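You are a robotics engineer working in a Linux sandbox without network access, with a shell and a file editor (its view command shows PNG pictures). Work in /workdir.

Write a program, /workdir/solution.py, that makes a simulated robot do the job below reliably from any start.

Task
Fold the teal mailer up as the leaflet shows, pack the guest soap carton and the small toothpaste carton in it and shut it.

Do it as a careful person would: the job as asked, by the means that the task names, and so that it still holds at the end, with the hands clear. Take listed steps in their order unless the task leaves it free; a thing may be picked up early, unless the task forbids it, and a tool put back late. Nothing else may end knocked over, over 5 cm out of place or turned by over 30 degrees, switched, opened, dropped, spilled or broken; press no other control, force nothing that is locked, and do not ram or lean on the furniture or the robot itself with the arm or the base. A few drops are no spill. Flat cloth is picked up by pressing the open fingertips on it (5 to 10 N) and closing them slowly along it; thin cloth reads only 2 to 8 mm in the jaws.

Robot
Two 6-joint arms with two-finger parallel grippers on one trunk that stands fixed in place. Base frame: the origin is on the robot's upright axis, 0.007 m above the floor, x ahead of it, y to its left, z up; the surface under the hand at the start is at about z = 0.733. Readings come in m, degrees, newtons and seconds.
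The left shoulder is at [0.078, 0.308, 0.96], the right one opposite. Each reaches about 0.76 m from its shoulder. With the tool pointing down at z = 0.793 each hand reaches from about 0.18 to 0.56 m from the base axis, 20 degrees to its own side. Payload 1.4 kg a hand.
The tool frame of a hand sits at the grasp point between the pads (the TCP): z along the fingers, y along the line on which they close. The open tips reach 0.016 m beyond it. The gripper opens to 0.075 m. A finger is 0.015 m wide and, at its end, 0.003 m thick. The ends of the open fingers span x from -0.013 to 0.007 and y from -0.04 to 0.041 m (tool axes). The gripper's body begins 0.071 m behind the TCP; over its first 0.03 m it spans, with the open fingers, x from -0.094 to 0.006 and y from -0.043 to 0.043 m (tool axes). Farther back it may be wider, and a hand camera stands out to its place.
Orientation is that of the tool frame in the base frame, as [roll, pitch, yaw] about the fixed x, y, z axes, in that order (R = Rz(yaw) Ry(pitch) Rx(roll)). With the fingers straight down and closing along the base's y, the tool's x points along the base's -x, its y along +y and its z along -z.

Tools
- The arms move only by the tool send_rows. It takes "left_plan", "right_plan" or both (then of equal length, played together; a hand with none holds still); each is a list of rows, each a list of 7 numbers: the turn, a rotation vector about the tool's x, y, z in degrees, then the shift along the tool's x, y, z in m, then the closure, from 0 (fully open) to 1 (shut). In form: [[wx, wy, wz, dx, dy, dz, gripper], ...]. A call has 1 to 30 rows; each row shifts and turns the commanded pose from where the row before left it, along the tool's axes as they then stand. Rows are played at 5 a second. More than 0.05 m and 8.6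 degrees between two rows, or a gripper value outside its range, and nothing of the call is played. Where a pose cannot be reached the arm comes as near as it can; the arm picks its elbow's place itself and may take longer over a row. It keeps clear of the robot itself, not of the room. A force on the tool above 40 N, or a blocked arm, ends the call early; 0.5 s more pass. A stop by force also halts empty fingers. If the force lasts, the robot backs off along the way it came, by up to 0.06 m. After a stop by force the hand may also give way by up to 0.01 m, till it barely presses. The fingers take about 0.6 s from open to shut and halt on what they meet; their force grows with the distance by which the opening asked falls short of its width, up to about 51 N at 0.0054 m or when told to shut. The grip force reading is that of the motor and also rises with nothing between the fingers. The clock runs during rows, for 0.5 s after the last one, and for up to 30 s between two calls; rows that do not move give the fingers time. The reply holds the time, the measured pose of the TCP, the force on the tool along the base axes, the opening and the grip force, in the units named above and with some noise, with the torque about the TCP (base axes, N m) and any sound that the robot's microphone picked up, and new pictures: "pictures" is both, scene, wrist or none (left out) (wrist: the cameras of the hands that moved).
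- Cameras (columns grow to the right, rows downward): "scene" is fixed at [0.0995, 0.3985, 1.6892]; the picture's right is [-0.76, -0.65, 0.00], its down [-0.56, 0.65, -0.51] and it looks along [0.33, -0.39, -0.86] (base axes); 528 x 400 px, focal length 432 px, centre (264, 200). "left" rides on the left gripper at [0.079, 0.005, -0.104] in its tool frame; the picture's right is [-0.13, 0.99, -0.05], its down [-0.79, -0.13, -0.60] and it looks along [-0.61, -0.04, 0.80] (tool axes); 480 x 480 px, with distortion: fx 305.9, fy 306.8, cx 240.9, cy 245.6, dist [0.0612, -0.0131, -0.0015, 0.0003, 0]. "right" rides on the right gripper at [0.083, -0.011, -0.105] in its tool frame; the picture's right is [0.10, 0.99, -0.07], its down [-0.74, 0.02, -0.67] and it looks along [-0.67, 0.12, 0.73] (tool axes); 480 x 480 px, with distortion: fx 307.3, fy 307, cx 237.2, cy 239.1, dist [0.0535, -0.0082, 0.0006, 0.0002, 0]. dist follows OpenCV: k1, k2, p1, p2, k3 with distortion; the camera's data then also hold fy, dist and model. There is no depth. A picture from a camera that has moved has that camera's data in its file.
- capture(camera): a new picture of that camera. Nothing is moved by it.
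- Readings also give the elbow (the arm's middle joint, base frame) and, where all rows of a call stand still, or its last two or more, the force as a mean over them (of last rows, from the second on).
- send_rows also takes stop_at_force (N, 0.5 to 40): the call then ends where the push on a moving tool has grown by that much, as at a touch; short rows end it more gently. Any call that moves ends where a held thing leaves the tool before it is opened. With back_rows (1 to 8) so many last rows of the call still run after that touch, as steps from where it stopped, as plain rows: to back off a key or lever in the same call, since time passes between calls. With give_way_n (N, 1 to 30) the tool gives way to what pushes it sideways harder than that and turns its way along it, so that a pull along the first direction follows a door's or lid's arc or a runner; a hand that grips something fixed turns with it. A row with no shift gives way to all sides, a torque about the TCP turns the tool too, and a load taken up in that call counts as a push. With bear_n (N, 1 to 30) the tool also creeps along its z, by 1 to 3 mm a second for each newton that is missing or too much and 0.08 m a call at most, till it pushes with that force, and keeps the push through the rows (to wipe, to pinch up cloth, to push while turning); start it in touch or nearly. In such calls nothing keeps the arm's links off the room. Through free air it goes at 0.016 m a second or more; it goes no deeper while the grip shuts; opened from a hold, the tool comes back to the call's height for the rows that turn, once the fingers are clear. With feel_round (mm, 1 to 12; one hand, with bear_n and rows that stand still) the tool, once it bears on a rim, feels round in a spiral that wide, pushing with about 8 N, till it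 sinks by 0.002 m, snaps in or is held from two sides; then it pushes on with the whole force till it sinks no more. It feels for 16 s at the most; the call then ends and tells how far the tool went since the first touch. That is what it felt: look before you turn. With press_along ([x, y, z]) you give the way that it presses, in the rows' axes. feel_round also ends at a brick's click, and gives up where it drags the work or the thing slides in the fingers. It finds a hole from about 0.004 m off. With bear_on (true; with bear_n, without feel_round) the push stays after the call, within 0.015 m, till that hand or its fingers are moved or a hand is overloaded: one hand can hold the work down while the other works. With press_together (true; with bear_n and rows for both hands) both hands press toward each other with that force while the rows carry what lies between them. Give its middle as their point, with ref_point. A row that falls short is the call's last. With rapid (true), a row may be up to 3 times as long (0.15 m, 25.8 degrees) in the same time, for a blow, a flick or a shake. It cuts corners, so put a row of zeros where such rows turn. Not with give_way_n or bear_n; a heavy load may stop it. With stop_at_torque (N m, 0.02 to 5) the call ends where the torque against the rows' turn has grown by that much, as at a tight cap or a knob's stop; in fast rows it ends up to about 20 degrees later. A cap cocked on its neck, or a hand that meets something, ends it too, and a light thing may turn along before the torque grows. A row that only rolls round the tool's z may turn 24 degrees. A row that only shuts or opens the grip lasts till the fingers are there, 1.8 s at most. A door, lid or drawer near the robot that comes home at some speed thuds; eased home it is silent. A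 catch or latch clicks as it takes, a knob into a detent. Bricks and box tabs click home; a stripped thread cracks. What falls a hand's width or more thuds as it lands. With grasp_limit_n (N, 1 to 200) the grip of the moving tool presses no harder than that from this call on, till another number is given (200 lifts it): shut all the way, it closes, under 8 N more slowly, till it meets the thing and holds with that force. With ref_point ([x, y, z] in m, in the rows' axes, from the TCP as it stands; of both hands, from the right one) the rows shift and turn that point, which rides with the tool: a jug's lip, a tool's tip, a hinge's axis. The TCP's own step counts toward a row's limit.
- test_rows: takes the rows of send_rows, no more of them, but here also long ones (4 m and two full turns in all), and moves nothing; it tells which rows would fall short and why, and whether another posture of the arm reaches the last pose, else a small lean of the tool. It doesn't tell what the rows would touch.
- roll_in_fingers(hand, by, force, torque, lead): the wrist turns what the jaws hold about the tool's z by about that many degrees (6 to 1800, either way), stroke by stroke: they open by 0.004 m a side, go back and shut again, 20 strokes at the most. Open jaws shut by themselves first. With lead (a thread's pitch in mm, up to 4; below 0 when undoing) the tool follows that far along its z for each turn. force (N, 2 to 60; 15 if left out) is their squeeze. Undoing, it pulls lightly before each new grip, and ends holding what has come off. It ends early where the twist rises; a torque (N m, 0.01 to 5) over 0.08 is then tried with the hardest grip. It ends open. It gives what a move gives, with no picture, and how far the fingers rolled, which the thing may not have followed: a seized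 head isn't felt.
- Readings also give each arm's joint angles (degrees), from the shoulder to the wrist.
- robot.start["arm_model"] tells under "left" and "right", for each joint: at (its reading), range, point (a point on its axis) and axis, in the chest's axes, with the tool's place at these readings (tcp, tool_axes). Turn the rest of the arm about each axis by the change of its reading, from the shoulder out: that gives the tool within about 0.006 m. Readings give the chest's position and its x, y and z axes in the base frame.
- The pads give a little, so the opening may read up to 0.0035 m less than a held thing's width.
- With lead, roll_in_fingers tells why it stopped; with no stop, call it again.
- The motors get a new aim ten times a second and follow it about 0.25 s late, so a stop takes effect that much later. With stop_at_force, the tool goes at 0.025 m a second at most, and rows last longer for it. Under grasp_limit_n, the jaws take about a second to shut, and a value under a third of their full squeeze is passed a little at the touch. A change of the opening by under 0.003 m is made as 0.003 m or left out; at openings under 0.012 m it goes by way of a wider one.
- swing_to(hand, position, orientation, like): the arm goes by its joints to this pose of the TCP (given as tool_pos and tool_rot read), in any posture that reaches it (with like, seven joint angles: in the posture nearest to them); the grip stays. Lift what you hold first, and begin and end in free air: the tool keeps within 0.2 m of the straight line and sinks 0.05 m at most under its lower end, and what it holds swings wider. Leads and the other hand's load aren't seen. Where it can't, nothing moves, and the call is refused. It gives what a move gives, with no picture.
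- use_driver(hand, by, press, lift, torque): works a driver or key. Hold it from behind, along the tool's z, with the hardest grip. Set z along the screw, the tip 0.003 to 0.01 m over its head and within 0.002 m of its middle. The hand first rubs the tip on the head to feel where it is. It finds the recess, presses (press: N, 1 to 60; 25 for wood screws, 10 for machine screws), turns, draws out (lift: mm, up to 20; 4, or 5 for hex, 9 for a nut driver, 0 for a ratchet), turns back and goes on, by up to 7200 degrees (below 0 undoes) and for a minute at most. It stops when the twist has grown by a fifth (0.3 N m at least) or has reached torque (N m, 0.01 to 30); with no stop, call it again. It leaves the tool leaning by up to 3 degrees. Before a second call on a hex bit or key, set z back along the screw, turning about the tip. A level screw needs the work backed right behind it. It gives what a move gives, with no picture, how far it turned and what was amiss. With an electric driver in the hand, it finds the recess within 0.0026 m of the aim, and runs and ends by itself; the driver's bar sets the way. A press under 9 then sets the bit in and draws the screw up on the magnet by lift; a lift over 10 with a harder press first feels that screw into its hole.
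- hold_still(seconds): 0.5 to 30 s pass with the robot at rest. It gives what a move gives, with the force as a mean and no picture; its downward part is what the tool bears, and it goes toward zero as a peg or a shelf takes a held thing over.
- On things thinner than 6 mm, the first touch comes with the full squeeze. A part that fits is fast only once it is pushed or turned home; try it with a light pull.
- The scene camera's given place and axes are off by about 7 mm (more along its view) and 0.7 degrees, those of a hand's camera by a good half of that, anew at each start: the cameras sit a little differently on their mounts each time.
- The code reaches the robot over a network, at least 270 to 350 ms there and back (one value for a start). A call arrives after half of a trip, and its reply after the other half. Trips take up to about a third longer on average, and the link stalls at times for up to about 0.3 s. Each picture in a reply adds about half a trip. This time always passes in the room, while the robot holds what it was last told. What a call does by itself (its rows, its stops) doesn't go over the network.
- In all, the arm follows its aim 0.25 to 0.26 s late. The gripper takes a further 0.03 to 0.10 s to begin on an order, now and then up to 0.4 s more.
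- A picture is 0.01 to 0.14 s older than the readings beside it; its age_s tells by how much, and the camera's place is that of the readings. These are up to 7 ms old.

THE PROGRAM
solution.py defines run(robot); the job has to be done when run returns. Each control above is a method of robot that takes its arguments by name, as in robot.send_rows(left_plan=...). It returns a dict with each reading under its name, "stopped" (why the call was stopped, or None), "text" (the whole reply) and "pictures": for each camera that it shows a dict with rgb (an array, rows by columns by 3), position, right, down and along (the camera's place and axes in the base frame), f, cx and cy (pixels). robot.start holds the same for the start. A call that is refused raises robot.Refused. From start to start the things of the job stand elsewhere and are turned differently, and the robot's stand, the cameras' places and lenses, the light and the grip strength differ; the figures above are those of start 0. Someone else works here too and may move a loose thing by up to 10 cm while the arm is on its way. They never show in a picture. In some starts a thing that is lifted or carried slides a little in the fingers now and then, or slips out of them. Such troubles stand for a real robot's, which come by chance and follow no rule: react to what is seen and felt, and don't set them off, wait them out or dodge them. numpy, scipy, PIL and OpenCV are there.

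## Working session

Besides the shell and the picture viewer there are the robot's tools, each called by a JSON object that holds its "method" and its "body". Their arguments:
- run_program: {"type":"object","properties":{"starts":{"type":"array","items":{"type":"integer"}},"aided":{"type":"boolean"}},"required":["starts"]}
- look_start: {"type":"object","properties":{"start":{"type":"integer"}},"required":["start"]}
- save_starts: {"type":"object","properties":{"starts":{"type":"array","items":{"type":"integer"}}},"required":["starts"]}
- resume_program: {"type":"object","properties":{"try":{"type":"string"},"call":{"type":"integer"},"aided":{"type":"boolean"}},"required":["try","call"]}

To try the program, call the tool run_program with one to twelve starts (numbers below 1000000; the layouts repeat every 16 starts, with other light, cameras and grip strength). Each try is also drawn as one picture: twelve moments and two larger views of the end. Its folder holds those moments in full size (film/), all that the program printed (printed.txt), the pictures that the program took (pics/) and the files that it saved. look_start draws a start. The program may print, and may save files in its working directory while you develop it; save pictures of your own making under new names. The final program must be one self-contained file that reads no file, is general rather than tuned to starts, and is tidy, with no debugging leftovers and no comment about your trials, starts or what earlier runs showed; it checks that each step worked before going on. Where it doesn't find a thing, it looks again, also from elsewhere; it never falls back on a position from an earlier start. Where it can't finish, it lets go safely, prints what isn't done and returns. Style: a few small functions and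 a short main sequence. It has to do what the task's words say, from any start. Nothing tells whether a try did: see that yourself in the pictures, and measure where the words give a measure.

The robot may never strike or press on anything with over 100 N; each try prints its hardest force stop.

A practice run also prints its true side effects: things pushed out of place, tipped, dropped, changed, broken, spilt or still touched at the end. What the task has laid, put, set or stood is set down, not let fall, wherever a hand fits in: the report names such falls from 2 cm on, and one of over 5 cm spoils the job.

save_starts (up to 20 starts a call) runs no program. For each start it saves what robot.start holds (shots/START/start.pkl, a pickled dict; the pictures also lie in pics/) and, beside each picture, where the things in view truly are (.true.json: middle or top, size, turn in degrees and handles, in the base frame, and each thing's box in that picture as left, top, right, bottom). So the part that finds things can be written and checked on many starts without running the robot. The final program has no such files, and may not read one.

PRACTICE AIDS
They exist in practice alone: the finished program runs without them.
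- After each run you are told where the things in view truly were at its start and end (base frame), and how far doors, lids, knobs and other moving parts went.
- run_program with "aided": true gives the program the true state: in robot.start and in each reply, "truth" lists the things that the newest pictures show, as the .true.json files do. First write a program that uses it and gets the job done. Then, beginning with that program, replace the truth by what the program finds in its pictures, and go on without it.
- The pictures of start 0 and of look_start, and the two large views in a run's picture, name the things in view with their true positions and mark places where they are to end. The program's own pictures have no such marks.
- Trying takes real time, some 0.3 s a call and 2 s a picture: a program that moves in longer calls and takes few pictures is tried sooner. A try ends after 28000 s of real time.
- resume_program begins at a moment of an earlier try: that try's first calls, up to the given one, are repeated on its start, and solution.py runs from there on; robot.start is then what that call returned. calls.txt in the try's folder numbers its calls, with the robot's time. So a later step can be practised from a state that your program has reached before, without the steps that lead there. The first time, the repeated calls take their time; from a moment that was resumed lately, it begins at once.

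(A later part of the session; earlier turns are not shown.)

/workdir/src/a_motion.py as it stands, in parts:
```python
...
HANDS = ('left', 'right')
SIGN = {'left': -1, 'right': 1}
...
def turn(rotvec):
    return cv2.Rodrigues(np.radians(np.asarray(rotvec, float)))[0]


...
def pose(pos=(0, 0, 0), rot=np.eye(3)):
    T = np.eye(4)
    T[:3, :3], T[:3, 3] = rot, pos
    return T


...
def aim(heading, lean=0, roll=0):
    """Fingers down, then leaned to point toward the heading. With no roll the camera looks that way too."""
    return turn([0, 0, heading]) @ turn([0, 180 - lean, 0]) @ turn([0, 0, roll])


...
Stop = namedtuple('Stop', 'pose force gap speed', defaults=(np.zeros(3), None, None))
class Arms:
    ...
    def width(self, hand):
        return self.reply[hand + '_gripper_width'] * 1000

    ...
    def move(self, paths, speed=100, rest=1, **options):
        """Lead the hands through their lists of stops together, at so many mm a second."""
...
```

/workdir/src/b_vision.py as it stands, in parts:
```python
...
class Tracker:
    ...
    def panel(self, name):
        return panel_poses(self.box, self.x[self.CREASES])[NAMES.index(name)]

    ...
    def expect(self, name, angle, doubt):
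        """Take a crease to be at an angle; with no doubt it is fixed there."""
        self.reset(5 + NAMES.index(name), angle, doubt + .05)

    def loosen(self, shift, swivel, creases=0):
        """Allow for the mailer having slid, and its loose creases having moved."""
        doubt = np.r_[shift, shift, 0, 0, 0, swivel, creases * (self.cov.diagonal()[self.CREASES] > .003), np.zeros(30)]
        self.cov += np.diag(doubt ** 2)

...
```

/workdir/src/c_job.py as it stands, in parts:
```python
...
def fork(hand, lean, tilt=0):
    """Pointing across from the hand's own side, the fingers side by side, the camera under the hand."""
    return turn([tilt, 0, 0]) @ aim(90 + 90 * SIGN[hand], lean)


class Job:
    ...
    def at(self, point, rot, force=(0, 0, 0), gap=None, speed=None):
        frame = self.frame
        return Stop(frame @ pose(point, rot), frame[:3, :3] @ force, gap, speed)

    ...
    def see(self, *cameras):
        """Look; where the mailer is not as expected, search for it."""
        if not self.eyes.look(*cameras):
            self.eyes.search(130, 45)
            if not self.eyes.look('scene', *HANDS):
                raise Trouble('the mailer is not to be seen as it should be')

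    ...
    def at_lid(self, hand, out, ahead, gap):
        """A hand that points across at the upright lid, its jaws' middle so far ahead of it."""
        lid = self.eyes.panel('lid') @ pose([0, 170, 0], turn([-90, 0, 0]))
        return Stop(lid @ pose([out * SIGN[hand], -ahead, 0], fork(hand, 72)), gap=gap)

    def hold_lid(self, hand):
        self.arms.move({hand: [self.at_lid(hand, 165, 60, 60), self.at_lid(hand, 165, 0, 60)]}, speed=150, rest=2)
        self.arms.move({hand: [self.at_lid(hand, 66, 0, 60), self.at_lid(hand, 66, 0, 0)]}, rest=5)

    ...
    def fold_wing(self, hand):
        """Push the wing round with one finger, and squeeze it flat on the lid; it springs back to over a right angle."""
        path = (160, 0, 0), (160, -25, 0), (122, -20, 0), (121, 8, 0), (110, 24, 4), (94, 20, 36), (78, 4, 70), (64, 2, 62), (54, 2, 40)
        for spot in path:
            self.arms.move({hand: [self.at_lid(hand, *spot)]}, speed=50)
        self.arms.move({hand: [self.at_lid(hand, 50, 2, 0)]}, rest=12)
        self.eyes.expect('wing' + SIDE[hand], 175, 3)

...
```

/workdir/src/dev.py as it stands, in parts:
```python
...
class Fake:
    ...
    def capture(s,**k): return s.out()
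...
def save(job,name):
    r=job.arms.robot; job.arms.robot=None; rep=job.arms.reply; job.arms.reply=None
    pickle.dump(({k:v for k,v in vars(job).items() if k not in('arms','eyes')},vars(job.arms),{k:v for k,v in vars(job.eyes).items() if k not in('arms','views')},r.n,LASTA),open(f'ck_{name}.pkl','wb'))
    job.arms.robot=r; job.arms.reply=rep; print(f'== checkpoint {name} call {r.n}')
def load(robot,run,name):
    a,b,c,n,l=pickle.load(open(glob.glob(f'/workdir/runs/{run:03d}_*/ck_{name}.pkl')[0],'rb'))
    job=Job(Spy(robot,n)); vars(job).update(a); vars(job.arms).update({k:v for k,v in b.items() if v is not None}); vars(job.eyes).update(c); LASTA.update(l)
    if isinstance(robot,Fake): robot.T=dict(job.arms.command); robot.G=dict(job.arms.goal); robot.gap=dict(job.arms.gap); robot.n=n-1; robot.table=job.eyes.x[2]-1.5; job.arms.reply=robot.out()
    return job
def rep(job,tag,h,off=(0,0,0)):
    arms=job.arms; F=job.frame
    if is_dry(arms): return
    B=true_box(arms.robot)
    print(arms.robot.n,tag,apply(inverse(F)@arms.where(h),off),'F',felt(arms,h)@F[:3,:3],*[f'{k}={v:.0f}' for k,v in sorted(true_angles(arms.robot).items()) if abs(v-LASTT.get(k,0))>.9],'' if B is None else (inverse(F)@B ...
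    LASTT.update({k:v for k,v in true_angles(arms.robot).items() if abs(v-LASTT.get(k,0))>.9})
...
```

```bash
cd /workdir && cat src/dev.py && cat mk.sh dry.py mont.py && cat e6.py e8.py e9.py e10.py e18.py e19.py
```

```text
# ======== development harness
import pickle, os, glob, time, traceback
np.set_printoptions(precision=1, suppress=True, linewidth=200)
SHORT={'front wall':'front','back wall':'back','lid':'lid','tuck flap':'flap'}
for s_,S_ in(('right','R'),('left','L')):
    for a_,b_ in(('outer wall','outer'),('wall top','top'),('inner wall','inner'),('front ear','fear'),('back ear','bear'),('lid wing','wing')): SHORT[f'{s_} {a_}']=b_+S_
class Spy:
    def __init__(s,robot,n=0):
        s.r=robot; s.start=robot.start; s.Refused=robot.Refused; s.n=n; s.last=robot.start
    def __getattr__(s,name):
        if name.startswith('__'): raise AttributeError(name)
        def f(**kw):
            s.n+=1
            r=getattr(s.r,name)(**kw)
            if name!='test_rows':
                s.last=r
                ex=[l for l in r['text'].split('\n') if l and not l.startswith(('clock','left_','left j','right_','right j','chest','pictures','taken'))]
                if ex or r.get('stopped'): print(f'   [{s.n}] TEXT',ex,*[f'{k}={r[k]}' for k in r if r.get('stopped') and k.startswith(HANDS) and k.split('_')[0] in r['stopped'] and 'torque' not in k])
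            return r
        return f
def things(spy): return {t['name']:t for t in spy.last.get('truth',[])}
def true_angles(spy): return {SHORT[n[12:]]:t['now'] for n,t in things(spy).items() if 'now' in t}
def true_box(spy):
    T=things(spy); m=T.get('teal mailer')
    A=[];W=[]
    if m: A.append((0,0));W.append(m['centre'])
    for n,p in(('front wall',(0,-56.6)),('back wall',(0,56.6)),('right outer wall',(93,0)),('left outer wall',(-93,0))):
        t=T.get('teal mailer '+n)
        if t:
            A.append(p);W.append(t['pivot'])
    if len(A)<2: return m and pose(np.array(m['centre'])*1000,turn([0,0,m['yaw']]))
    A=np.array(A)@[1,1j]; z=np.mean(W,0)[2]*1000; W=np.array(W)@[1000,1000j,0]
    r=np.vdot(A-A.mean(),W-W.mean())+(1e4*np.exp(1j*np.radians(m['yaw'])) if m else 0); r/=abs(r); c=W.mean()-r*A.mean()
    return pose([c.real,c.imag,z],turn([0,0,np.degrees(np.angle(r))]))
def show(arms,B,tag,pics=('scene',),hands=HANDS):
    spy=arms.robot
    for c in pics:
        r=spy.capture(camera=c); im=r['pictures'][c]['rgb']
        cv2.imwrite(f'{spy.n:04d}_{tag}_{c}.jpg',(im if c=='scene' else im[::-1,::-1])[...,::-1])
    m=things(spy).get('teal mailer',{})
    print(f'[{spy.n}]',tag,*[f"{h[0]} {apply(inverse(B),arms.where(h)[:3,3])} e{(arms.where(h)-arms.goal[h])[:3,3]@B[:3,:3]} F{np.array(arms.reply[h+'_force'])@B[:3,:3]} w{arms.width(h):.1f}" for h in hands],m.get('centre'),m.get('yaw'),m.get('tilt'),' '.join(f'{k}={v:.0f}' for k,v in sorted(true_angles(spy).items()) if abs(v)>.5))
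def felt(arms,h):
    q=joints(h,arms.reading(h))[0]; d=joints(h,arms.command[h])[0]-q-arms.lead[h]*JOINT_FRICTION
    w=1/(JOINT_FRICTION*JOINT_STIFFNESS)
    return np.linalg.lstsq(levers(h,q)*w[:,None],np.radians(d)*JOINT_STIFFNESS*w,rcond=None)[0]
def balls(h,T,gap=75):
    q=joints(h,T)[0]; d=np.array([cos(q[0]),sin(q[0]),0]); k=[shoulder(h)+20*d]
    for L,a in zip((UPPER_ARM,FOREARM,WRIST_LINK),(q[1],q[1]+q[2]-ELBOW_BEND,q[1]+q[2]+q[3])): k.append(k[-1]+L*(sin(a)*d+[0,0,cos(a)]))
    W=pose(k[3],turn([0,0,q[0]])@turn([0,q[1:4].sum(),0])); g=gap/2
    H=np.array([(80,0,-123,17),(40,0,-125,6),(10,0,-127,6),(-45,0,-135,32),(-45,0,-180,34)]+[(x,s*y,z,r) for s in(1,-1) for x,y,z,r in[(-5,g+3,-15,8),(-14,g+5,-38,13),(-10,g+3,-60,15),(-55,g+3,-65,15),(-15,20,-92,23),(-72,20,-88,23)]])
    out=[(*apply(W,p[:3]),p[3]) for p in[(-65,0,0,44),(0,0,-74,42)]]+[(*(k[1]+(k[2]-k[1])*t+[0,0,40*(1-t)]),50) for t in np.linspace(0,.8,6)]
    return np.r_[np.c_[apply(T,H[:,:3]),H[:,3]],out]
BALL='cam stalk stalk body wrist'.split()+2*'tip fing fing2 fback base baseb'.split()+['motor','j4']+['fore']*6
def clearance(T,gap,table):
    b={h:balls(h,T[h],gap[h]) for h in HANDS}; L,R=b['left'],b['right']; o={}
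    d=np.linalg.norm(L[:,None,:3]-R[:,:3],axis=-1)-L[:,3,None]-R[:,3]; i,j=divmod(d.argmin(),len(R)); o['arms']=(d.min()-15,BALL[i]+'-'+BALL[j])
    for h in HANDS:
        c=b[h]; d=np.linalg.norm(np.maximum(0,[c[:,0]-168,abs(c[:,1])-380,800-c[:,2],c[:,2]-915]),axis=0)-c[:,3]; o[h[0]+'body']=(d.min()-5,BALL[d.argmin()])
        d=c[:,2]-c[:,3]-table; d[[5,11]]=99; o[h[0]+'table']=(d.min()-5,BALL[d.argmin()])
        q,room=joints(h,T[h]); o[h[0]+'reach']=(room-2,str(q.round()))
    return o
DENSE=np.r_[RIM-RIM_OUT*.7,[p for p in np.mgrid[-224:225:8,-116:286:8,:1].reshape(3,-1).T]]; DENSE=DENSE[panel_at(DENSE)>=0]; DENSE_P=panel_at(DENSE)
def touches(T,gap,x):
    o={}; W=place(panel_poses(Tracker.box_of(x),x[6:22])[DENSE_P],DENSE)
    for h in HANDS:
        X,Y,S=(apply(inverse(T[h]),W)*[1,1,-1]).T; Y=abs(Y); k=[0,23,51,71,87]; g=gap[h]/2
        D={'fing':np.max([X-5,np.interp(S,k,[-6,-25,-51,-72,-90])-X,g-Y,Y-g-np.interp(S,k,[2.7,6.5,16,25,25]),25-S,S-87],0),
           'body':np.max([X-5,-95-X,Y-43,87-S,S-117],0),'cyl':np.max([np.hypot(X+45,Y)-32,117-S,S-200],0)}
        for n,b in zip(BALL,balls(h,T[h])):
            if n in('cam','stalk','motor','j4','fore'): D[n]=np.minimum(D.get(n,99),np.linalg.norm(W-b[:3],axis=1)-b[3])
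        for n,d in D.items():
            for i in set(DENSE_P[d<-.5]): o[f'{h[0]} {n}/{NAMES[i]}']=(d[DENSE_P==i].min(),'')
    return o
class Fake:
    Refused=KeyError
    def __init__(s,start,table):
        s.start=dict(start); s.state=dict(start); s.table=table; s.n=0; s.rows=0; s.gap={h:75 for h in HANDS}
        s.T={h:Arms(s).reading(h) for h in HANDS}; s.G=dict(s.T)
    def out(s):
        s.n+=1
        for h in HANDS:
            t=s.T[h]@TIP_TO_TCP; s.state.update({h+'_tool_pos':t[:3,3]/1000,h+'_tool_rot':Rotation.from_matrix(t[:3,:3]).as_euler('xyz',degrees=True),h+'_gripper_width':s.gap[h]/1000})
        return dict(s.state,text='',stopped=None)
    def swing_to(s,hand,position,orientation):
        s.T[hand]=pose(np.array(position)*1000,Rotation.from_euler('xyz',orientation,degrees=True).as_matrix())@inverse(TIP_TO_TCP); return s.out()
    def send_rows(s,**k):
        w={}
        for i in range(len(k.get('left_plan') or k['right_plan'])):
            s.rows+=1
            for h in HANDS:
                if h+'_plan' in k:
                    r=np.array(k[h+'_plan'][i]); s.T[h]=s.T[h]@TIP_TO_TCP@pose(r[3:6]*1000,turn(r[:3]))@inverse(TIP_TO_TCP); s.gap[h]=75*(1-r[6])
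                    if np.linalg.norm(r[:3])>8.6 or np.linalg.norm(r[3:6])>.05: print('ROW TOO LONG',r)
                    s.G[h]=GOALS[h].pop(0) if GOALS[h] and r[:6].any() else s.G[h]
            x=EYES[0].x; last=i==len(k.get('left_plan') or k['right_plan'])-1; same=np.allclose(x,getattr(s,'x',x)) or i>12
            for n,v in [x for x in clearance(s.T,s.gap,s.table).items() if 'table' not in x[0]]+list(clearance(s.G,s.gap,s.table).items())+(list(touches(s.G,s.gap,x).items()) if last or same else []):
                if v[0]<w.get(n,(0,))[0]: w[n]=(round(v[0]),v[1],i)
        if i<29: GOALS['left'].clear(); GOALS['right'].clear()
        s.x=x.copy()
        old=getattr(s,'old',{}); new={n:v for n,v in w.items() if n not in old or s.n-old[n][1]>3 or v[0]<old[n][0]-5}
        s.old={**old,**{n:(v[0] if n in new else old[n][0],s.n) for n,v in w.items()}}
        if new: print(f'  !! call {s.n+1} {sys._getframe(5).f_code.co_name}','; '.join(f'{n} {v[1]} {v[0]} @{v[2]}' for n,v in new.items()))
        return s.out()
    def capture(s,**k): return s.out()
    hold_still=capture
def is_dry(arms): return isinstance(arms.robot.r,Fake)
GOALS={h:[] for h in HANDS}; _row=Arms.row
def _logged(self,hand,T,*a): GOALS[hand].append(T); return _row(self,hand,T,*a)
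Arms.row=_logged
EYES=[None]; _init=Tracker.__init__
def _noted(self,arms): _init(self,arms); EYES[0]=self
Tracker.__init__=_noted
def overlay(tr,view,x=None,k=1):
    x=tr.x if x is None else x
    i,flat,px,n=tr.edges(view,x); d=teal_edges(view,px,n,2) if len(i) else []
    im=cv2.resize(np.uint8(view.rgb),None,fx=k,fy=k,interpolation=cv2.INTER_CUBIC)
    for p,e in zip(px,d): cv2.circle(im,tuple(np.int32(np.round((p+.5)*k-.5))),1,(255,255,0) if np.isfinite(e) else (255,0,0),-1)
    return (im if view.name=='scene' else im[::-1,::-1])[...,::-1]
CFG={'pics':True}
_look=Tracker.look
def _dev_look(self,*cams,**k):
    spy=self.arms.robot
    if not isinstance(spy,Spy): return _look(self,*cams,**k)
    if is_dry(self.arms): return True
    before=(self.x.copy(),self.cov.copy())
    ok=_look(self,*cams,**k); vs=self.views; B=true_box(spy); A=true_angles(spy)
    name=lambda n:n.replace('front ear','fear').replace('back ear','bear').replace('+','R').replace('-','L')
    ang=' '.join(f"{name(n)}={self.angle(n):.0f}/{A.get(name(n),np.nan):.0f}" for n in NAMES[1:] if abs(self.angle(n)-A.get(name(n),self.angle(n)))>3 or abs(self.angle(n)-LASTA.get(n,0))>2.5)
    LASTA.update({n:self.angle(n) for n in NAMES[1:] if name(n)+'=' in ang})
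    print(f'[{spy.n}] look'+('' if ok else ' FAILED'),*[v.name[0]+'%d/%d'%self.support([v],self.x) for v in vs],self.x[[0,1,5]].round().astype(int),'' if B is None else f'err{(self.x[:3]-B[:3,3]).round().astype(int)}',ang)
    for v in vs: cv2.imwrite(f'{spy.n:04d}_{v.name}.jpg',overlay(self,v))
    pickle.dump((before,[(v.name,v.lens,v.joints,v.gaps) for v in vs],self.mount,dict(self.arms.force),k,A,B),open(f'look{spy.n:04d}.pkl','wb'))
    return ok
LASTA={}
Tracker.look=_dev_look
_search=Tracker.search
def _dev_search(self,span,swivel):
    if isinstance(self.arms.robot,Spy) and is_dry(self.arms):
        if swivel>100: B=true_box(self.arms.robot); self.x[:3]=B[:3,3]; self.x[5]=rotvec(B[:3,:3])[2]
        return
    _search(self,span,swivel)
Tracker.search=_dev_search
def save(job,name):
    r=job.arms.robot; job.arms.robot=None; rep=job.arms.reply; job.arms.reply=None
    pickle.dump(({k:v for k,v in vars(job).items() if k not in('arms','eyes')},vars(job.arms),{k:v for k,v in vars(job.eyes).items() if k not in('arms','views')},r.n,LASTA),open(f'ck_{name}.pkl','wb'))
    job.arms.robot=r; job.arms.reply=rep; print(f'== checkpoint {name} call {r.n}')
def load(robot,run,name):
    a,b,c,n,l=pickle.load(open(glob.glob(f'/workdir/runs/{run:03d}_*/ck_{name}.pkl')[0],'rb'))
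    job=Job(Spy(robot,n)); vars(job).update(a); vars(job.arms).update({k:v for k,v in b.items() if v is not None}); vars(job.eyes).update(c); LASTA.update(l)
    if isinstance(robot,Fake): robot.T=dict(job.arms.command); robot.G=dict(job.arms.goal); robot.gap=dict(job.arms.gap); robot.n=n-1; robot.table=job.eyes.x[2]-1.5; job.arms.reply=robot.out()
    return job
def rep(job,tag,h,off=(0,0,0)):
    arms=job.arms; F=job.frame
    if is_dry(arms): return
    B=true_box(arms.robot)
    print(arms.robot.n,tag,apply(inverse(F)@arms.where(h),off),'F',felt(arms,h)@F[:3,:3],*[f'{k}={v:.0f}' for k,v in sorted(true_angles(arms.robot).items()) if abs(v-LASTT.get(k,0))>.9],'' if B is None else (inverse(F)@B)[:3,3].round().astype(int))
    LASTT.update({k:v for k,v in true_angles(arms.robot).items() if abs(v-LASTT.get(k,0))>.9})
LASTT={}
JOB=[None]; _jinit=Job.__init__; _move=Arms.move
def _jnoted(self,robot): _jinit(self,robot); JOB[0]=self
Job.__init__=_jnoted
import sys
def _dev_move(self,paths,**k):
    _move(self,paths,**k); f=sys._getframe(1).f_code.co_name
    if f in CFG.get('rep',()):
        h=list(paths)[-1]
        if f in CFG.get('shoot',()): [self.robot.capture(camera=c) for c in HANDS]
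        rep(JOB[0],f'{f[:7]} {h[0]} w{self.width(h):.0f}',h)
Arms.move=_dev_move

def run(robot):
    try: main(robot)
    except Exception as e:
        t=traceback.extract_tb(e.__traceback__); print('EXC',repr(e),[(f.name,f.lineno) for f in t[1:]])
#!/bin/sh
cat src/[a-c]_*.py src/dev.py "$1" > solution.py; python3 -c "import solution"
import sys,pickle,json,os
import solution as S
s=sys.argv[1] if len(sys.argv)>1 else '13'
d=pickle.load(open(f'shots/{s}/start.pkl','rb')); t=json.load(open(f'shots/{s}/pics/000_scene.true.json')); d['truth']=t if isinstance(t,list) else t['things']
os.makedirs('/tmp/dry',exist_ok=True); os.chdir('/tmp/dry')
f=S.Fake(d,[x for x in d['truth'] if x['name']=='teal mailer'][0]['foot_top_z'][0]*1000); S.run(f); print('rows',f.rows,'calls',f.n)
import sys,glob,os
from PIL import Image,ImageDraw
# usage: mont.py rundir cols size name...   (hand pictures are turned upright)
d=sys.argv[1]
if not os.path.isdir(d): d=sorted(glob.glob(f'runs/{d}*'))[-1] if d!='L' else sorted(glob.glob('runs/*'),key=lambda s:int(s[5:].split('_')[0]))[-1]
cols=int(sys.argv[2]); S=int(sys.argv[3]); fs=[]
for n in sys.argv[4:]: fs+=sorted(glob.glob(f'{d}/pics/{n}.png')) or sorted(glob.glob(f'{d}/{n}.png')) or sorted(glob.glob(f'{d}/{n}.jpg'))
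rows=(len(fs)+cols-1)//cols
W=Image.new('RGB',(S*cols,S*rows))
for i,f in enumerate(fs):
    im=Image.open(f).convert('RGB')
    if 'pics/' in f and 'scene' not in f: im=im.rotate(180)
    im=im.point(lambda v:int(255*(v/255)**.65))
    im=im.resize((S,S*im.height//im.width),Image.LANCZOS); ImageDraw.Draw(im).text((3,3),os.path.basename(f),fill=(255,255,0))
    W.paste(im,((i%cols)*S,(i//cols)*S))
W.save('v/a.png'); print(d,len(fs))
def main(robot):
    job=Job(Spy(robot)); arms=job.arms; eyes=job.eyes; at=job.at
    job.survey(); save(job,'survey')
    job.lay_out(); save(job,'laid')
    G=40; o=(0,-G/2,0)
    def F(p,lean,f=(0,0,0),v=None):
        R=blade('right',lean); return at(p+R@[0,G/2,0],R,f,G,v)
    arms.move({'left':job.press('left',np.array([-72,-22,0]),blade('left',35),14,0),'right':[F([126,-22,25],10)]}); rep(job,'hold','left')
    eyes.loosen(3,1); eyes.look('right','scene'); save(job,'held')
    arms.move({'right':[F([124,-22,-4],10,v=20)]}); rep(job,'down','right',o)
    N=4
    arms.move({'right':[F([118,-22,-4],10,[-N,0,0])]}); rep(job,'push','right',o)
    for a in(1,4,8,12,16,20,25,30,36,42):
        A=about(np.array([-56.6,0,0]),turn([0,-a,0]))
        arms.move({'right':[F(apply(A,[116,-22,0]),10-a/2,A[:3,:3]@[-N,0,min(a/8,1)])]},speed=6 if a<5 else 25); rep(job,a,'right',o)
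    arms.move({'right':[F([130,-22,150],0)]},speed=60); rep(job,'rel','right',o)
    save(job,'pried')
def polar(x,y,r,a): return np.array([x+r*cos(a),y,r*sin(a)])
def main(robot):
    job=load(robot,30,'held'); arms=job.arms; eyes=job.eyes; at=job.at
    G=40; o=(0,-G/2,0); Y=-22
    def F(p,lean,f=(0,0,0),v=None):
        R=blade('right',lean); return at(p+R@[0,G/2,0],R,f,G,v)
    N=4
    arms.move({'right':[F([124,Y,-4],10,v=20),F([118,Y,-4],10,[-N,0,0],15)]+[F(polar(-56.6,Y,172,a),10-a/2,polar(0,0,-N,a)+UP*min(a/16,.5),6 if a<5 else 35) for a in(1,4,10,18,26,34,42)]},rest=5); rep(job,'pried','right',o)
    arms.move({'right':[F([125,Y,150],0)]},speed=60); rep(job,'rel','right',o)
    R=lambda p,l=50,v=None,f=0:at(p,blade('right',l),-f*UP,0,v)
    L=lambda p,l=50,v=None,f=0:at(p,blade('left',l),-f*UP,0,v)
    arms.move({'right':[R([150,Y,60]),R([135,Y,1],v=50),R([113,Y,1],v=40)]+[R(polar(-56.6,Y,r,a),v=60) for a,r in((8,164),(20,160),(35,156),(50,152),(60,150))]},rest=8); rep(job,'lift','right')
    arms.robot.capture(camera='scene')
    arms.move({'right':[R(polar(-56.6,Y,160,30)),R([100,Y,22])]}); rep(job,'wait','right')
    arms.move({'left':[L([-72,Y,0],35),L([-72,Y,45],35),L([-18,Y,50],35)]}); rep(job,'off','left'); save(job,'vee')
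    arms.move({'left':job.press('left',np.array([-18,Y,0]),blade('left',35),16,0)},speed=40); rep(job,'floor','left')
    arms.robot.capture(camera='scene'); arms.robot.capture(camera='right')
    def P(a,r,l=50,f=0): return R(polar(56.6,Y,r,a)+polar(0,0,4,a-90),l,50,f)
    for a,r,f in((45,46,0),(70,44,0),(95,42,0),(120,38,0),(145,32,0),(165,26,0),(178,22,10)):
        arms.move({'right':[P(a,r,53,f)]}); rep(job,a,'right')
    arms.robot.capture(camera='scene'); arms.robot.capture(camera='right'); save(job,'front')
    arms.move({'left':[L([-18,Y,0],35),L([-18,Y,60],25),L([-150,0,170],25),L([-310,0,170],30),L([-310,0,40],45)]+[L(polar(-56.6,0,r,180-a),45) for a,r in((15,222),(35,215),(55,190),(75,130),(88,52))]},speed=150); rep(job,'back','left')
    for a in(110,130,140,148):
        arms.move({'left':[L(polar(-56.6,0,50,180-a)+polar(0,0,4,270-a),45,50)]},rest=15 if a>145 else 1); rep(job,a,'left')
    arms.robot.capture(camera='scene'); arms.robot.capture(camera='right')
    arms.move({'left':[L([-60,0,60]),L([-130,0,60])]},speed=60); rep(job,'rel','left')
    arms.move({'right':[P(178,22),P(140,40),P(90,50),R([130,0,60])]},speed=60,rest=5); rep(job,'rel','right')
    arms.robot.capture(camera='scene'); rep(job,'rel','right'); save(job,'walls')
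def polar(x,y,r,a): return np.array([x+r*cos(a),y,r*sin(a)])
def main(robot):
    job=load(robot,31,'vee'); arms=job.arms; eyes=job.eyes; at=job.at; Y=-22
    R=lambda p,l=50,v=None,f=0:at(p,blade('right',l),-f*UP,0,v)
    L=lambda p,l=50,v=None,f=0:at(p,blade('left',l),-f*UP,0,v)
    arms.move({'left':job.press('left',np.array([-18,Y,0]),blade('left',35),18,0)},speed=40); rep(job,'floor','left')
    arms.robot.capture(camera='scene')
    B=blade('right',50)
    job.fold('right','front',[(20,[Y,-105,0],B),(140,[Y,-103,0],B),(170,[Y,-90,-2],B)],2.5)
    arms.move({'right':[R([26,Y,5],53,None,10)]}); rep(job,'flat','right')
    arms.robot.capture(camera='right'); arms.robot.capture(camera='scene'); save(job,'front')
    arms.move({'left':[L([-18,Y,0],35),L([-18,Y,60],25),L([-150,0,150],25),L([-310,0,150],30),L([-310,0,40],45)]+[L(polar(-56.6,0,r,180-a),45) for a,r in((12,222),(35,215),(55,190),(75,130),(80,56))]},speed=150); rep(job,'back','left')
    B=blade('left',45)
    job.fold('left','back',[(80,[0,110,0],B),(148,[0,108,0],B)],2.5); arms.robot.hold_still(seconds=2)
    arms.robot.capture(camera='right'); arms.robot.capture(camera='scene')
    arms.move({'left':[L([-60,0,60]),L([-130,0,60])]},speed=60); rep(job,'rel','left')
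    arms.move({'right':[R([26,Y,8]),R([40,Y,45]),R([130,0,60])]},speed=60,rest=5); rep(job,'rel','right')
    arms.robot.capture(camera='right'); arms.robot.capture(camera='scene'); rep(job,'rel','right'); save(job,'walls')
def view(job):
    job.arms.move({h:[Stop(pose([job.ahead,0,job.eyes.x[2]],BENCH)@pose([190*s,-40,120],aim(90+55*s,25)))] for h,s in SIGN.items()},speed=150,rest=2); job.see('scene',*HANDS)
def main(robot):
    job=load(robot,32,'walls'); arms=job.arms; eyes=job.eyes; at=job.at
    eyes.expect('front',86,6); eyes.expect('back',80,6); eyes.expect('lid',0,2); eyes.expect('flap',0,2); eyes.loosen(8,3)
    for n in NAMES:
        if 'ear' in n: eyes.expect(n,-5,6)
    view(job)
    job.carry('right',-50); view(job); job.carry('left',-90); view(job); save(job,'turned')
    for hand,side in(('right','+'),('left','-')):
        s=SIGN[hand]; o=OTHER[hand]
        arms.move({o:[at([-140*s,0,80],fork(o,30),gap=40)]+job.press(o,np.array([-135*s,0,0]),fork(o,30),15,40)}); rep(job,'hold',o)
        eyes.loosen(2,1); job.see(hand)
        for wall,w,R in(('back',1,turn([15,0,0])@fork(hand,55)),('front',-1,fork(hand,45))):
            name=wall+' ear'+side; spot=np.array([128*s,90*w,-5]); F=job.frame
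            def P(d,up=0): return Stop(pose(apply(eyes.panel(name),spot+d)+up*UP,F[:3,:3]@R),gap=0)
            arms.move({hand:[P([50*s,0,0],50),P([40*s,0,-18]),P([0,0,-14])]},speed=120)
            job.fold(hand,name,[(eyes.angle(name),spot,R),(150,spot,R)],1.2); arms.robot.hold_still(seconds=2)
            arms.robot.capture(camera=o); rep(job,'held',hand)
            eyes.expect(name,88,8)
            arms.move({hand:[at([75*s,5*w,40],R),at([130*s,0,50],R),at([160*s,0,90],fork(hand,30),gap=60)]},rest=2); job.see(*HANDS)
        arms.move({o:[at([-135*s,0,0],fork(o,30)),at([-160*s,0,90],fork(o,30),gap=60)]})
    view(job); save(job,'ears')
def main(robot):
    job=load(robot,33,'turned'); arms=job.arms; eyes=job.eyes
    CFG['rep']=('hold_side','raise_side','roll_side','press_tabs'); CFG['shoot']=('raise_side',)
    arms.move({h:[Stop(arms.goal[h])] for h in HANDS},grasp_limit_n=200); eyes.loosen(2,1,6)
    for hand in 'right','left':
        job.hold_front(OTHER[hand]); eyes.loosen(3,2,3); job.see(hand)
        for wall in 'back','front': job.fold_ear(hand,wall)
        if hand=='right': job.let_go('left'); arms.move({'left':[job.at([-170,0,90],fork('left',30),gap=60)]})
    save(job,'ears')
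    for hand in 'right','left':
        job.hold_side(OTHER[hand]); job.let_go(hand); save(job,'held'+hand); arms.clicks=0
        job.raise_side(hand); job.roll_side(hand); eyes.loosen(4,2,1); assert eyes.look(hand); job.press_tabs(hand); save(job,hand)
        assert arms.clicks>=2 or is_dry(arms)
def main(robot):
    job=load(robot,48,'heldright'); arms=job.arms; eyes=job.eyes
    CFG['rep']=('hold_side','roll_side','press_tabs')
    for hand in 'right','left':
        if hand=='left': job.hold_side(OTHER[hand]); job.let_go(hand); save(job,'held'+hand)
        arms.clicks=0
        job.raise_side(hand); arms.robot.capture(camera=hand); save(job,'raised'+hand); job.roll_side(hand); eyes.loosen(4,2,1); assert eyes.look(hand)
        assert is_dry(arms) or true_angles(arms.robot)['outer'+hand[0].upper()]>85
        job.press_tabs(hand); save(job,hand)
        assert arms.clicks>=2 or is_dry(arms)
```

```bash
cd /workdir && cat runs/051_start12/printed.txt | head -40; ls runs/051_start12 runs/051_start12/pics runs/051_start12/film | head -80
```

```text
253 fold r w0 [  9.   53.6 211.9] F [-0.1 -2.2 -0.1] back=88 bearL=90 fearL=90 flap=15 front=88 innerL=100 lid=-1 outerL=90 topL=79 topR=82 wingR=-1 [19  0  0]
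254 fold r w0 [  8.5  47.8 210.7] F [ 0.8 -3.  -0.2] flap=22 [19  0  0]
255 fold r w0 [  8.6  43.8 209.6] F [-0.  -3.1 -2.4] flap=28 [19  0  0]
256 fold r w0 [  8.6  39.2 206.9] F [ 0.1 -3.5 -4.7] flap=34 [19  0  0]
257 fold r w0 [  9.2  25.7 187. ] F [ 0.8 -2.4 -4.6] flap=79 [19 -1  0]
258 fold r w0 [ 26.2  -5.9 132. ] F [-0.4  1.  -0. ] flap=53 innerR=98 lid=-0 outerR=90 [18  0  1]
259 fold r w0 [ 16.   15.8 139.3] F [1.2 0.1 1.8] flap=41 [17  1  2]
260 fold r w0 [ 10.4  29.2 143.1] F [0.7 0.4 1.1] flap=34 [17  1  2]
261 fold r w0 [ 10.   31.4 144.7] F [ 1.3 -0.6  1.6] flap=32 [17  1  2]
== checkpoint flap call 263
[289] look s77/118 l137/170 r161/182 [436   3 -92] err[-4 14  0] back=89/nan flap=45/nan topR=81/82 bearR=90/90 wingR=100/102 fearL=90/90 wingL=99/97
== checkpoint wings call 289
290 tuck r w0 [130.7  21.9 222.9] F [ 0.1 -0.3  0.7] flap=40 wingL=97 wingR=102 [13  4  0]
291 tuck r w0 [  3.6  51.2 213. ] F [ 1.2 -0.2  1.9] bearR=90 [15  5  0]
292 tuck r w0 [  4.6  35.2 196.6] F [ 1.2 -0.5  1.8] flap=49 lid=3 [15  5  0]
293 tuck r w0 [  0.4  19.6 177.2] F [ 0.9 -0.4 -2.4] back=91 flap=53 lid=9 topL=80 [ 15 -11   0]
294 tuck r w0 [ -3.4  18.4 176.6] F [ 0.2  0.4 -5.1] [ 15 -11   0]
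295 tuck r w0 [-12.2  -4.1 169.2] F [-0.   2.8 -6.2] lid=23 [ 15 -11   0]
296 tuck r w0 [-21.9 -11.1 164.7] F [ 1.9  3.  -6.3] lid=27 [ 15 -11   0]
297 tuck r w0 [ -0.2 -20.  114.7] F [ 2.1 -0.4 -1.4] lid=56 [ 18 -13   0]
298 tuck r w0 [  7.5 -26.4  88.8] F [ 2.6 -2.6  2.3] lid=72 [ 18 -14   0]
299 tuck r w60 [148.9 -54.  109.2] F [-0.1 -0.3 -0.3] lid=40 [ 79 -86   0]
300 fold l w0 [-37.7  -4.7  60.1] F [-0.9  0.2  0.1] [ 79 -87   0]
301 fold l w0 [-31.5  10.3  60.4] F [-1.2  0.1  0.6] [ 79 -88   0]
302 tuck l w0 [-62.7 -21.5  16.7] F [-0.2  0.  -0.2] [ 79 -87   0]
303 tuck l w0 [-33.5  11.7 107.6] F [-0.2 -0.6  2.8] [ 79 -88   0]
[307] look FAILED s0/102 l0/163 r1/136 [436   3 -92] err[92 76  0] lid=88/38 flap=90/52
[311] look FAILED s27/87 l8/162 r7/120 [ 336  -47 -112] err[-8 26  0] lid=88/38 flap=90/52
EXC Trouble('the mailer is not to be seen as it should be') [('main', 978), ('view', 965), ('see', 625)]
runs/051_start12:
0289_left.jpg
0289_right.jpg
0289_scene.jpg
0307_left.jpg
0307_right.jpg
0307_scene.jpg
0311_left.jpg
0311_right.jpg
0311_scene.jpg
calls.txt
ck_flap.pkl
ck_wings.pkl
film
film.png
look0289.pkl
look0307.pkl
look0311.pkl
pics
printed.txt
solution.py

runs/051_start12/film:
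00_450s.png
01_477s.png
02_487s.png
03_514s.png
04_542s.png
05_556s.png
06_556s.png
07_586s.png
08_594s.png
09_596s.png
10_596s.png
11_598s.png

runs/051_start12/pics:
298_right.json
298_right.png
301_scene.json
301_scene.png
339_scene.json
339_scene.png
340_left.json
340_left.png
341_right.json
341_right.png
358_scene.json
358_scene.png
359_left.json
359_left.png
360_right.json
360_right.png
361_scene.json
361_scene.png
362_scene.json
362_scene.png
363_left.json
363_left.png
364_right.json
364_right.png
```

```bash
cd /workdir && cat runs/050_start12/printed.txt | head -60; cat shots/12/pics/000_scene.true.json | head -150
```

```text
[248] look s135/156 l137/172 r124/163 [424   3 -92] err[-6 13  0] front=87/nan topR=78/82 innerR=101/98 outerL=88/90 topL=80/78 innerL=99/101 fearL=78/90
== checkpoint tray call 248
249 hold_li l w60 [-161.8   61.1  112.4] F [-1.3  0.1  0.8] bearL=90 bearR=90 fearL=90 fearR=90 innerL=101 innerR=98 outerL=90 outerR=90 topL=78 topR=82 wingL=-1 wingR=-1 [12  6  0]
250 hold_li l w2 [-62.5  57.3 111.2] F [-1.7 -0.   0.8] back=88 lid=-1 [14  3  0]
252 fold_fl r w0 [ 13.6  76.3 209.9] F [2.1 0.3 2.2] flap=2 front=88 topL=79 [14  3  1]
253 fold r w0 [ 20.1  58.  208. ] F [ 0.1 -2.   0.4] flap=13 innerL=100 wingL=-0 [18 -1  0]
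254 fold r w0 [ 19.8  52.3 207.3] F [-0.4 -1.9 -0.7] flap=19 [18 -1  0]
255 fold r w0 [ 19.5  44.5 205.3] F [ 0.4 -2.6 -2. ] flap=29 [18 -2  0]
256 fold r w0 [ 19.2  41.3 203.3] F [ 0.3 -2.8 -3.8] flap=35 [18 -2  0]
257 fold r w0 [ 20.6  41.3 195.6] F [-1.  -1.7 -5.5] flap=46 [18 -2  0]
258 fold r w0 [ 21.6  44.2 188. ] F [-0.3 -1.3 -6.4] flap=56 [18 -2  0]
259 fold r w0 [ 23.6  51.5 181.9] F [-0.6 -0.3 -6.5] flap=64 [18 -2  0]
260 fold r w0 [ 24.7  62.5 175.4] F [-1.7  1.7 -7.4] flap=72 lid=0 [19 -3  2]
262 fold_fl r w0 [169.2 -25.9 147.1] F [ 2.  -1.7  1.7] flap=39 lid=-1 [18 -4  2]
== checkpoint flap call 262
263 fold_wi r w0 [159.1  63.9 110. ] F [ 1.1 -0.9  1.2] [18 -4  2]
264 fold_wi r w0 [159.   87.5 110. ] F [0.2 0.5 0.4] [18 -4  2]
265 fold_wi r w0 [118.5  81.2 107. ] F [1.2 0.4 0.8] [18 -3  2]
266 fold_wi r w0 [120.4  56.5 110.4] F [0.3 0.1 0.6] wingR=7 [17 -3  2]
267 fold_wi r w3 [114.4  48.  111.1] F [-1.3 -0.8  0.1] wingR=21 [16 -4  2]
268 fold_wi r w35 [104.7  58.5 109.1] F [-2.9 -1.9 -0.4] wingL=1 wingR=32 [11 -8  3]
269 fold_wi r w70 [ 84.   62.4 105.8] F [-0.9 -0.6  1.7] wingR=91 [10 -4  4]
270 fold_wi r w62 [ 65.4  59.5 109.7] F [-0.1  0.4  1.6] wingR=121 [10  2  3]
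271 fold_wi r w41 [ 55.7  53.8 106.6] F [-0.6  1.4  1.4] wingR=137 [10  4  2]
272 fold_wi r w6 [ 54.4  57.4 106. ] F [-1.2  0.9  1.5] wingR=172 [10  5  1]
275 fold_wi l w0 [-164.4   63.8  112.6] F [ 2.4  1.3 -1.9] wingL=-1 [2 8 1]
276 fold_wi l w0 [-157.6   86.8  113. ] F [-0.6  0.6  0.1] [2 9 1]
277 fold_wi l w0 [-119.7   80.6  106.5] F [-1.4 -0.5  1.3] wingL=0 [2 9 1]
278 fold_wi l w0 [-120.    58.   111.7] F [-1.3 -1.5  1. ] wingL=18 [-1  5  3]
279 fold_wi l w3 [-117.6   48.5  111.6] F [ 1.7 -2.5 -0.8] wingL=25 [-2 -2  3]
280 fold_wi l w36 [-103.9   53.   109.2] F [ 1.7 -2.9 -0.1] wingL=61 [-1 -8  4]
281 fold_wi l w70 [-81.8  58.8 108.3] F [ 0.4 -0.5  0.9] lid=1 wingL=112 [ 0 -2  4]
282 fold_wi l w62 [-63.9  55.9 107.2] F [-0.4  0.6  1.3] wingL=134 [0 1 3]
283 fold_wi l w40 [-55.   57.2 107.2] F [0.4 0.7 0.5] wingL=150 [-1  3  3]
284 fold_wi l w8 [-51.8  56.8 107.3] F [0.4 0.6 0.7] wingL=172 [2 3 3]
[289] look s93/114 l128/151 r148/190 [439   4 -95] err[-6 13  0] flap=42/nan topR=79/82 innerR=101/97 bearR=79/90 wingR=100/102 fearL=77/90 wingL=99/98
== checkpoint wings call 289
{"time_s": 0.0, "things": [{"name": "teal mailer", "centre": [0.437, -0.099, 0.737], "size": [0.186, 0.113, 0.003], "yaw": -102.0, "tilt": 0, "foot_top_z": [0.735, 0.738], "box": [244, 163, 305, 226]}, {"name": "guest soap carton", "centre": [0.53, 0.239, 0.745], "size": [0.077, 0.049, 0.019], "yaw": 87.0, "tilt": 0, "foot_top_z": [0.735, 0.754], "box": [220, 97, 245, 121]}, {"name": "teal mailer inside", "top": [0.441, -0.099, 0.738], "size": [0.142, 0.086], "yaw": -102.0}, {"name": "small toothpaste carton", "centre": [0.558, -0.36, 0.745], "size": [0.104, 0.028, 0.02], "yaw": -51.0, "tilt": 0, "foot_top_z": [0.735, 0.755], "box": [345, 223, 384, 241]}, {"name": "teal mailer right inner wall",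 "centre": [0.397, -0.289, 0.737], "handles": [[0.392, -0.311, 0.737]], "moves": "turns", "axis": [-0.98, 0.21, 0.0], "pivot": [0.403, -0.258, 0.737], "now": 0.0, "shut_open": [90.0, 0.0], "box": [283, 231, 326, 264]}, {"name": "teal mailer right wall top", "centre": [0.404, -0.255, 0.737], "moves": "turns", "axis": [-0.98, 0.21, 0.0], "pivot": [0.404, -0.252, 0.737], "now": 0.0, "shut_open": [90.0, 0.0], "box": [283, 229, 316, 246]}, {"name": "teal mailer right outer wall", "centre": [0.411, -0.221, 0.737], "moves": "turns", "axis": [-0.98, 0.21, 0.0], "pivot": [0.417, -0.19, 0.737], "now": -0.0, "shut_open": [90.0, 0.0], "box": [271, 211, 317, 245]}, {"name": "teal mailer right front ear", "centre": [0.328, -0.193, 0.737], "handles": [[0.328, -0.213, 0.737]], "moves": "turns", "axis": [-0.98, 0.21, 0.0], "pivot": [0.331, -0.168, 0.737], "now": -0.0, "shut_open": [90.0, 0.0], "box": [252, 226, 277, 248]}, {"name": "teal mailer left inner wall", "centre": [0.477, 0.091, 0.737], "handles": [[0.482, 0.114, 0.737]], "moves": "turns", "axis": [0.98, -0.21, 0.0], "pivot": [0.47, 0.061, 0.737], "now": 0.0, "shut_open": [90.0, 0.0], "box": [229, 134, 265, 160]}]}
```

```bash
cd /workdir && cat > e21.py <<'EOF'
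def view(job):
    job.arms.move({h:[job.at([190*s,-60,120],aim(90+55*s,35),gap=60)] for h,s in SIGN.items()},speed=150,rest=2); job.eyes.loosen(6,3,3); job.see('scene',*HANDS)
def at_flap(job,hand,angle,radius,gap,force=0,out=10):
    lid=job.eyes.panel('lid')@pose([0,229.5,0],turn([-90,0,0])); rot=turn([angle,0,0])
    return Stop(lid@pose(rot@[out*SIGN[hand],3,radius]+[0,gap/2,0],fork(hand,38)),lid[:3,:3]@turn([angle-15,0,0])@[0,-force,0],gap)
def main(robot):
    job=load(robot,50,'tray'); arms=job.arms; eyes=job.eyes
    for s in '+-':
        for name, angle in ('outer', 90), ('top', 81), ('inner', 99), ('front ear', 90), ('back ear', 90): eyes.expect(name+s,angle,0)
    job.hold_lid('left'); save(job,'lidheld')
    h='right'
    arms.move({h:[job.at([170,-30,215],fork(h,50),gap=0),at_flap(job,h,-25,60,0,out=120),at_flap(job,h,-25,46,0)]},speed=150)
    for a,g,f in (0,0,1),(20,0,3),(40,10,3.5),(60,35,3.5),(80,60,3.5),(100,62,3.5),(120,54,3),(135,42,2):
        eyes.expect('flap',a,4)
        arms.move({h:[at_flap(job,h,a,41,g,f)]},speed=50)
        arms.robot.capture(camera='scene'); arms.robot.capture(camera='right'); rep(job,f'{a} w{arms.width(h):.0f}',h)
    save(job,'flap135')
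    arms.move({h:[at_flap(job,h,175,32,0)]},rest=15); rep(job,f'sq w{arms.width(h):.0f}',h)
    arms.move({h:[at_flap(job,h,135,41,42),at_flap(job,h,100,50,62),at_flap(job,h,60,55,62),at_flap(job,h,60,55,62,out=150)]},speed=60); rep(job,'rel',h)
    eyes.expect('flap',100,5); save(job,'flap')
    job.fold_wing('right')
    arms.move({'left':[job.at_lid('left',66,0,40),job.at_lid('left',160,0,40)]})
    job.fold_wing('left')
    arms.move({h:[job.at_lid(h,52,8,50),job.at_lid(h,70,16,70),job.at_lid(h,120,16,70)] for h in HANDS},speed=50)
    for n in '+-': eyes.expect('wing'+n,100,6)
    view(job); rep(job,'end',h); save(job,'wings')
EOF
./mk.sh e21.py && python3 dry.py 12
```

```text
== checkpoint lidheld call 250
EXC Trouble('the right hand cannot reach [515. -38. 952.] [ 22.  58.  24.  83. -35. -60.]') [('main', 975), ('_dev_move', 953), ('move', 187), ('_logged', 897), ('row', 158)]
rows 28 calls 250
```

```bash
cd /workdir && sed -i 's/fork(hand,38)/fork(hand,50-max(angle,0)\/12)/' e21.py && ./mk.sh e21.py && python3 dry.py 12
```

```text
== checkpoint lidheld call 250
  !! call 252 main r fing/flap  -1 @2
== checkpoint flap135 call 275
  !! call 276 main r fing/lid  -5 @16; r fing/flap  -5 @16
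== checkpoint flap call 277
  !! call 283 fold_wing r fing/wing+  -2 @2
  !! call 286 fold_wing r body/wing+  -1 @2
  !! call 287 fold_wing r fing/wing+  -2 @12; r fing/lid  -2 @0
  !! call 294 fold_wing l fing/wing-  -2 @2
  !! call 297 fold_wing l body/wing-  -1 @2
  !! call 298 fold_wing l fing/wing-  -2 @12; l fing/lid  -2 @12
== checkpoint wings call 300
rows 237 calls 300
```

{"method": "resume_program", "body": {"try": "050_start12", "call": 248, "aided": true}}

```text
start 12: the program ran to its end; ended at 568 s after 55 calls; force stops 0; side effects: none; picture: runs/052_start12/film.png
truly, at the start (base frame, m): teal mailer middle [0.437, -0.099, 0.737], turned -102.0 degrees; guest soap carton middle [0.53, 0.239, 0.745], turned 87.0 degrees; teal mailer inside top [0.441, -0.099, 0.738], turned -102.0 degrees; small toothpaste carton middle [0.558, -0.36, 0.745], turned -51.0 degrees; teal mailer right inner wall middle [0.397, -0.289, 0.737], turned to 0.0 degrees (shut 90.0, open 0.0); teal mailer right wall top middle [0.404, -0.255, 0.737], turned to 0.0 degrees (shut 90.0, open 0.0); teal mailer right outer wall middle [0.411, -0.221, 0.737], turned to -0.0 degrees (shut 90.0, open 0.0); teal mailer right front ear middle [0.328, -0.193, 0.737], turned to -0.0 degrees (shut 90.0, open 0.0); teal mailer left inner wall middle [0.477, 0.091, 0.737], turned to 0.0 degrees (shut 90.0, open 0.0)
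truly, at the end (base frame, m): teal mailer middle [0.442, 0.002, 0.737], turned -99.0 degrees; guest soap carton middle [0.487, 0.284, 0.745], turned 27.0 degrees; teal mailer inside top [0.446, 0.001, 0.738], turned -99.0 degrees; small toothpaste carton middle [0.558, -0.36, 0.745], turned -51.0 degrees; teal mailer left wall top middle [0.457, 0.091, 0.801], turned to 79.7 degrees (shut 90.0, open 0.0); teal mailer left front ear middle [0.425, 0.096, 0.768], turned to 89.5 degrees (shut 90.0, open 0.0); teal mailer right wall top middle [0.428, -0.087, 0.801], turned to 81.8 degrees (shut 90.0, open 0.0); teal mailer left outer wall middle [0.457, 0.094, 0.769], turned to 89.6 degrees (shut 90.0, open 0.0); teal mailer left inner wall middle [0.456, 0.087, 0.77], turned to 99.5 degrees (shut 90.0, open 0.0); teal mailer left lid wing middle [0.492, 0.074, 0.856], turned to 97.0 degrees (shut 90.0, open 0.0); teal mailer right lid wing middle [0.467, -0.08, 0.856], turned to 103.6 degrees (shut 90.0, open 0.0); teal mailer right outer wall middle [0.427, -0.091, 0.769], turned to 89.6 degrees (shut 90.0, open 0.0); teal mailer right inner wall middle [0.429, -0.084, 0.77], turned to 97.4 degrees (shut 90.0, open 0.0); teal mailer left back ear middle [0.489, 0.085, 0.768], turned to 89.5 degrees (shut 90.0, open 0.0); teal mailer right back ear middle [0.46, -0.093, 0.768], turned to 89.5 degrees (shut 90.0, open 0.0); teal mailer front wall middle [0.386, 0.011, 0.768], turned to 88.0 degrees (shut 90.0, open 0.0)
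truly, parts that move: teal mailer right inner wall turns from 90 (shut) to 0 (open) degrees: 0 at the start, 0 to 97.5 on the way, 97.4 at the end; teal mailer right wall top turns from 90 (shut) to 0 (open) degrees: 0 at the start, 0 to 81.8 on the way, 81.8 at the end; teal mailer right outer wall turns from 90 (shut) to 0 (open) degrees: -0 at the start, -0 to 89.6 on the way, 89.6 at the end; teal mailer right front ear turns from 90 (shut) to 0 (open) degrees: -0 at the start, -0 to 89.5 on the way, 89.5 at the end; teal mailer left inner wall turns from 90 (shut) to 0 (open) degrees: 0 at the start, 0 to 101.1 on the way, 99.5 at the end; teal mailer left wall top turns from 90 (shut) to 0 (open) degrees: 78.1 at the start, 78.1 to 79.7 on the way, 79.7 at the end; teal mailer left front ear turns from 90 (shut) to 0 (open) degrees: 89.5 at the start, 89.5 to 89.5 on the way, 89.5 at the end; teal mailer right lid wing turns from 90 (shut) to 0 (open) degrees: -1.4 at the start, -1.4 to 172 on the way, 103.6 at the end
== checkpoint lidheld call 250
254 0 w0 [ 10.2  69.7 214.1] F [-0.1 -0.7  0.4] back=88 bearR=90 fearL=90 flap=4 front=88 innerL=100 innerR=97 lid=-1 outerL=90 topL=79 topR=82 wingR=-1 [14  3  0]
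257 20 w0 [ 10.8  56.6 212.9] F [-0.5 -2.7 -0.7] bearL=90 flap=14 [14  4  0]
260 40 w10 [ 11.1  55.6 211.3] F [-1.1 -3.5 -3. ] flap=18 [14  2  0]
263 60 w34 [ 11.6  63.2 206.4] F [-1.  -3.8 -4. ] flap=22 [14  0  0]
266 80 w59 [  9.7  74.3 198.7] F [-0.5 -3.5 -4.9] flap=30 [15 -1  0]
269 100 w62 [  8.1  83.9 185.9] F [-0.4 -3.2 -5.6] [15 -1  0]
272 120 w54 [  7.5  83.9 177.5] F [-1.4 -1.4 -6.8] flap=31 [15 -1  0]
275 135 w41 [  7.3  82.6 163.1] F [-0.5 -1.9 -3.5] flap=34 [15 -1  0]
== checkpoint flap135 call 275
276 sq w0 [  9.8  75.6 147.1] F [ 0.  -2.3  0.1] flap=29 [15 -2  0]
277 rel [149.8  51.8 200.5] F [ 0.4 -0.   0.9] flap=16 wingL=1 [15 -3  1]
== checkpoint flap call 277
[303] look s131/169 l129/163 r103/116 [439  14 -98] err[-4 12  0] flap=103/nan topR=81/82 bearR=90/90 wingR=100/104 fearL=90/90 wingL=100/97
303 end [208.1 -50.6 120.9] F [ 0.9 -1.   2.1] outerR=90 wingL=97 wingR=104 [12  5  0]
== checkpoint wings call 303
```

```bash
cd /workdir && ls runs/052_start12/pics | grep png | tr '\n' ' '; python3 mont.py 052 4 400 '3[01][0-9]_right' '32[0-9]_right'
```

```text
299_right.png 304_scene.png 305_right.png 307_scene.png 308_right.png 310_scene.png 311_right.png 313_scene.png 314_right.png 316_scene.png 317_right.png 319_scene.png 320_right.png 322_scene.png 323_right.png 325_scene.png 326_right.png 353_scene.png 354_left.png 355_right.png runs/052_start12 8
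```

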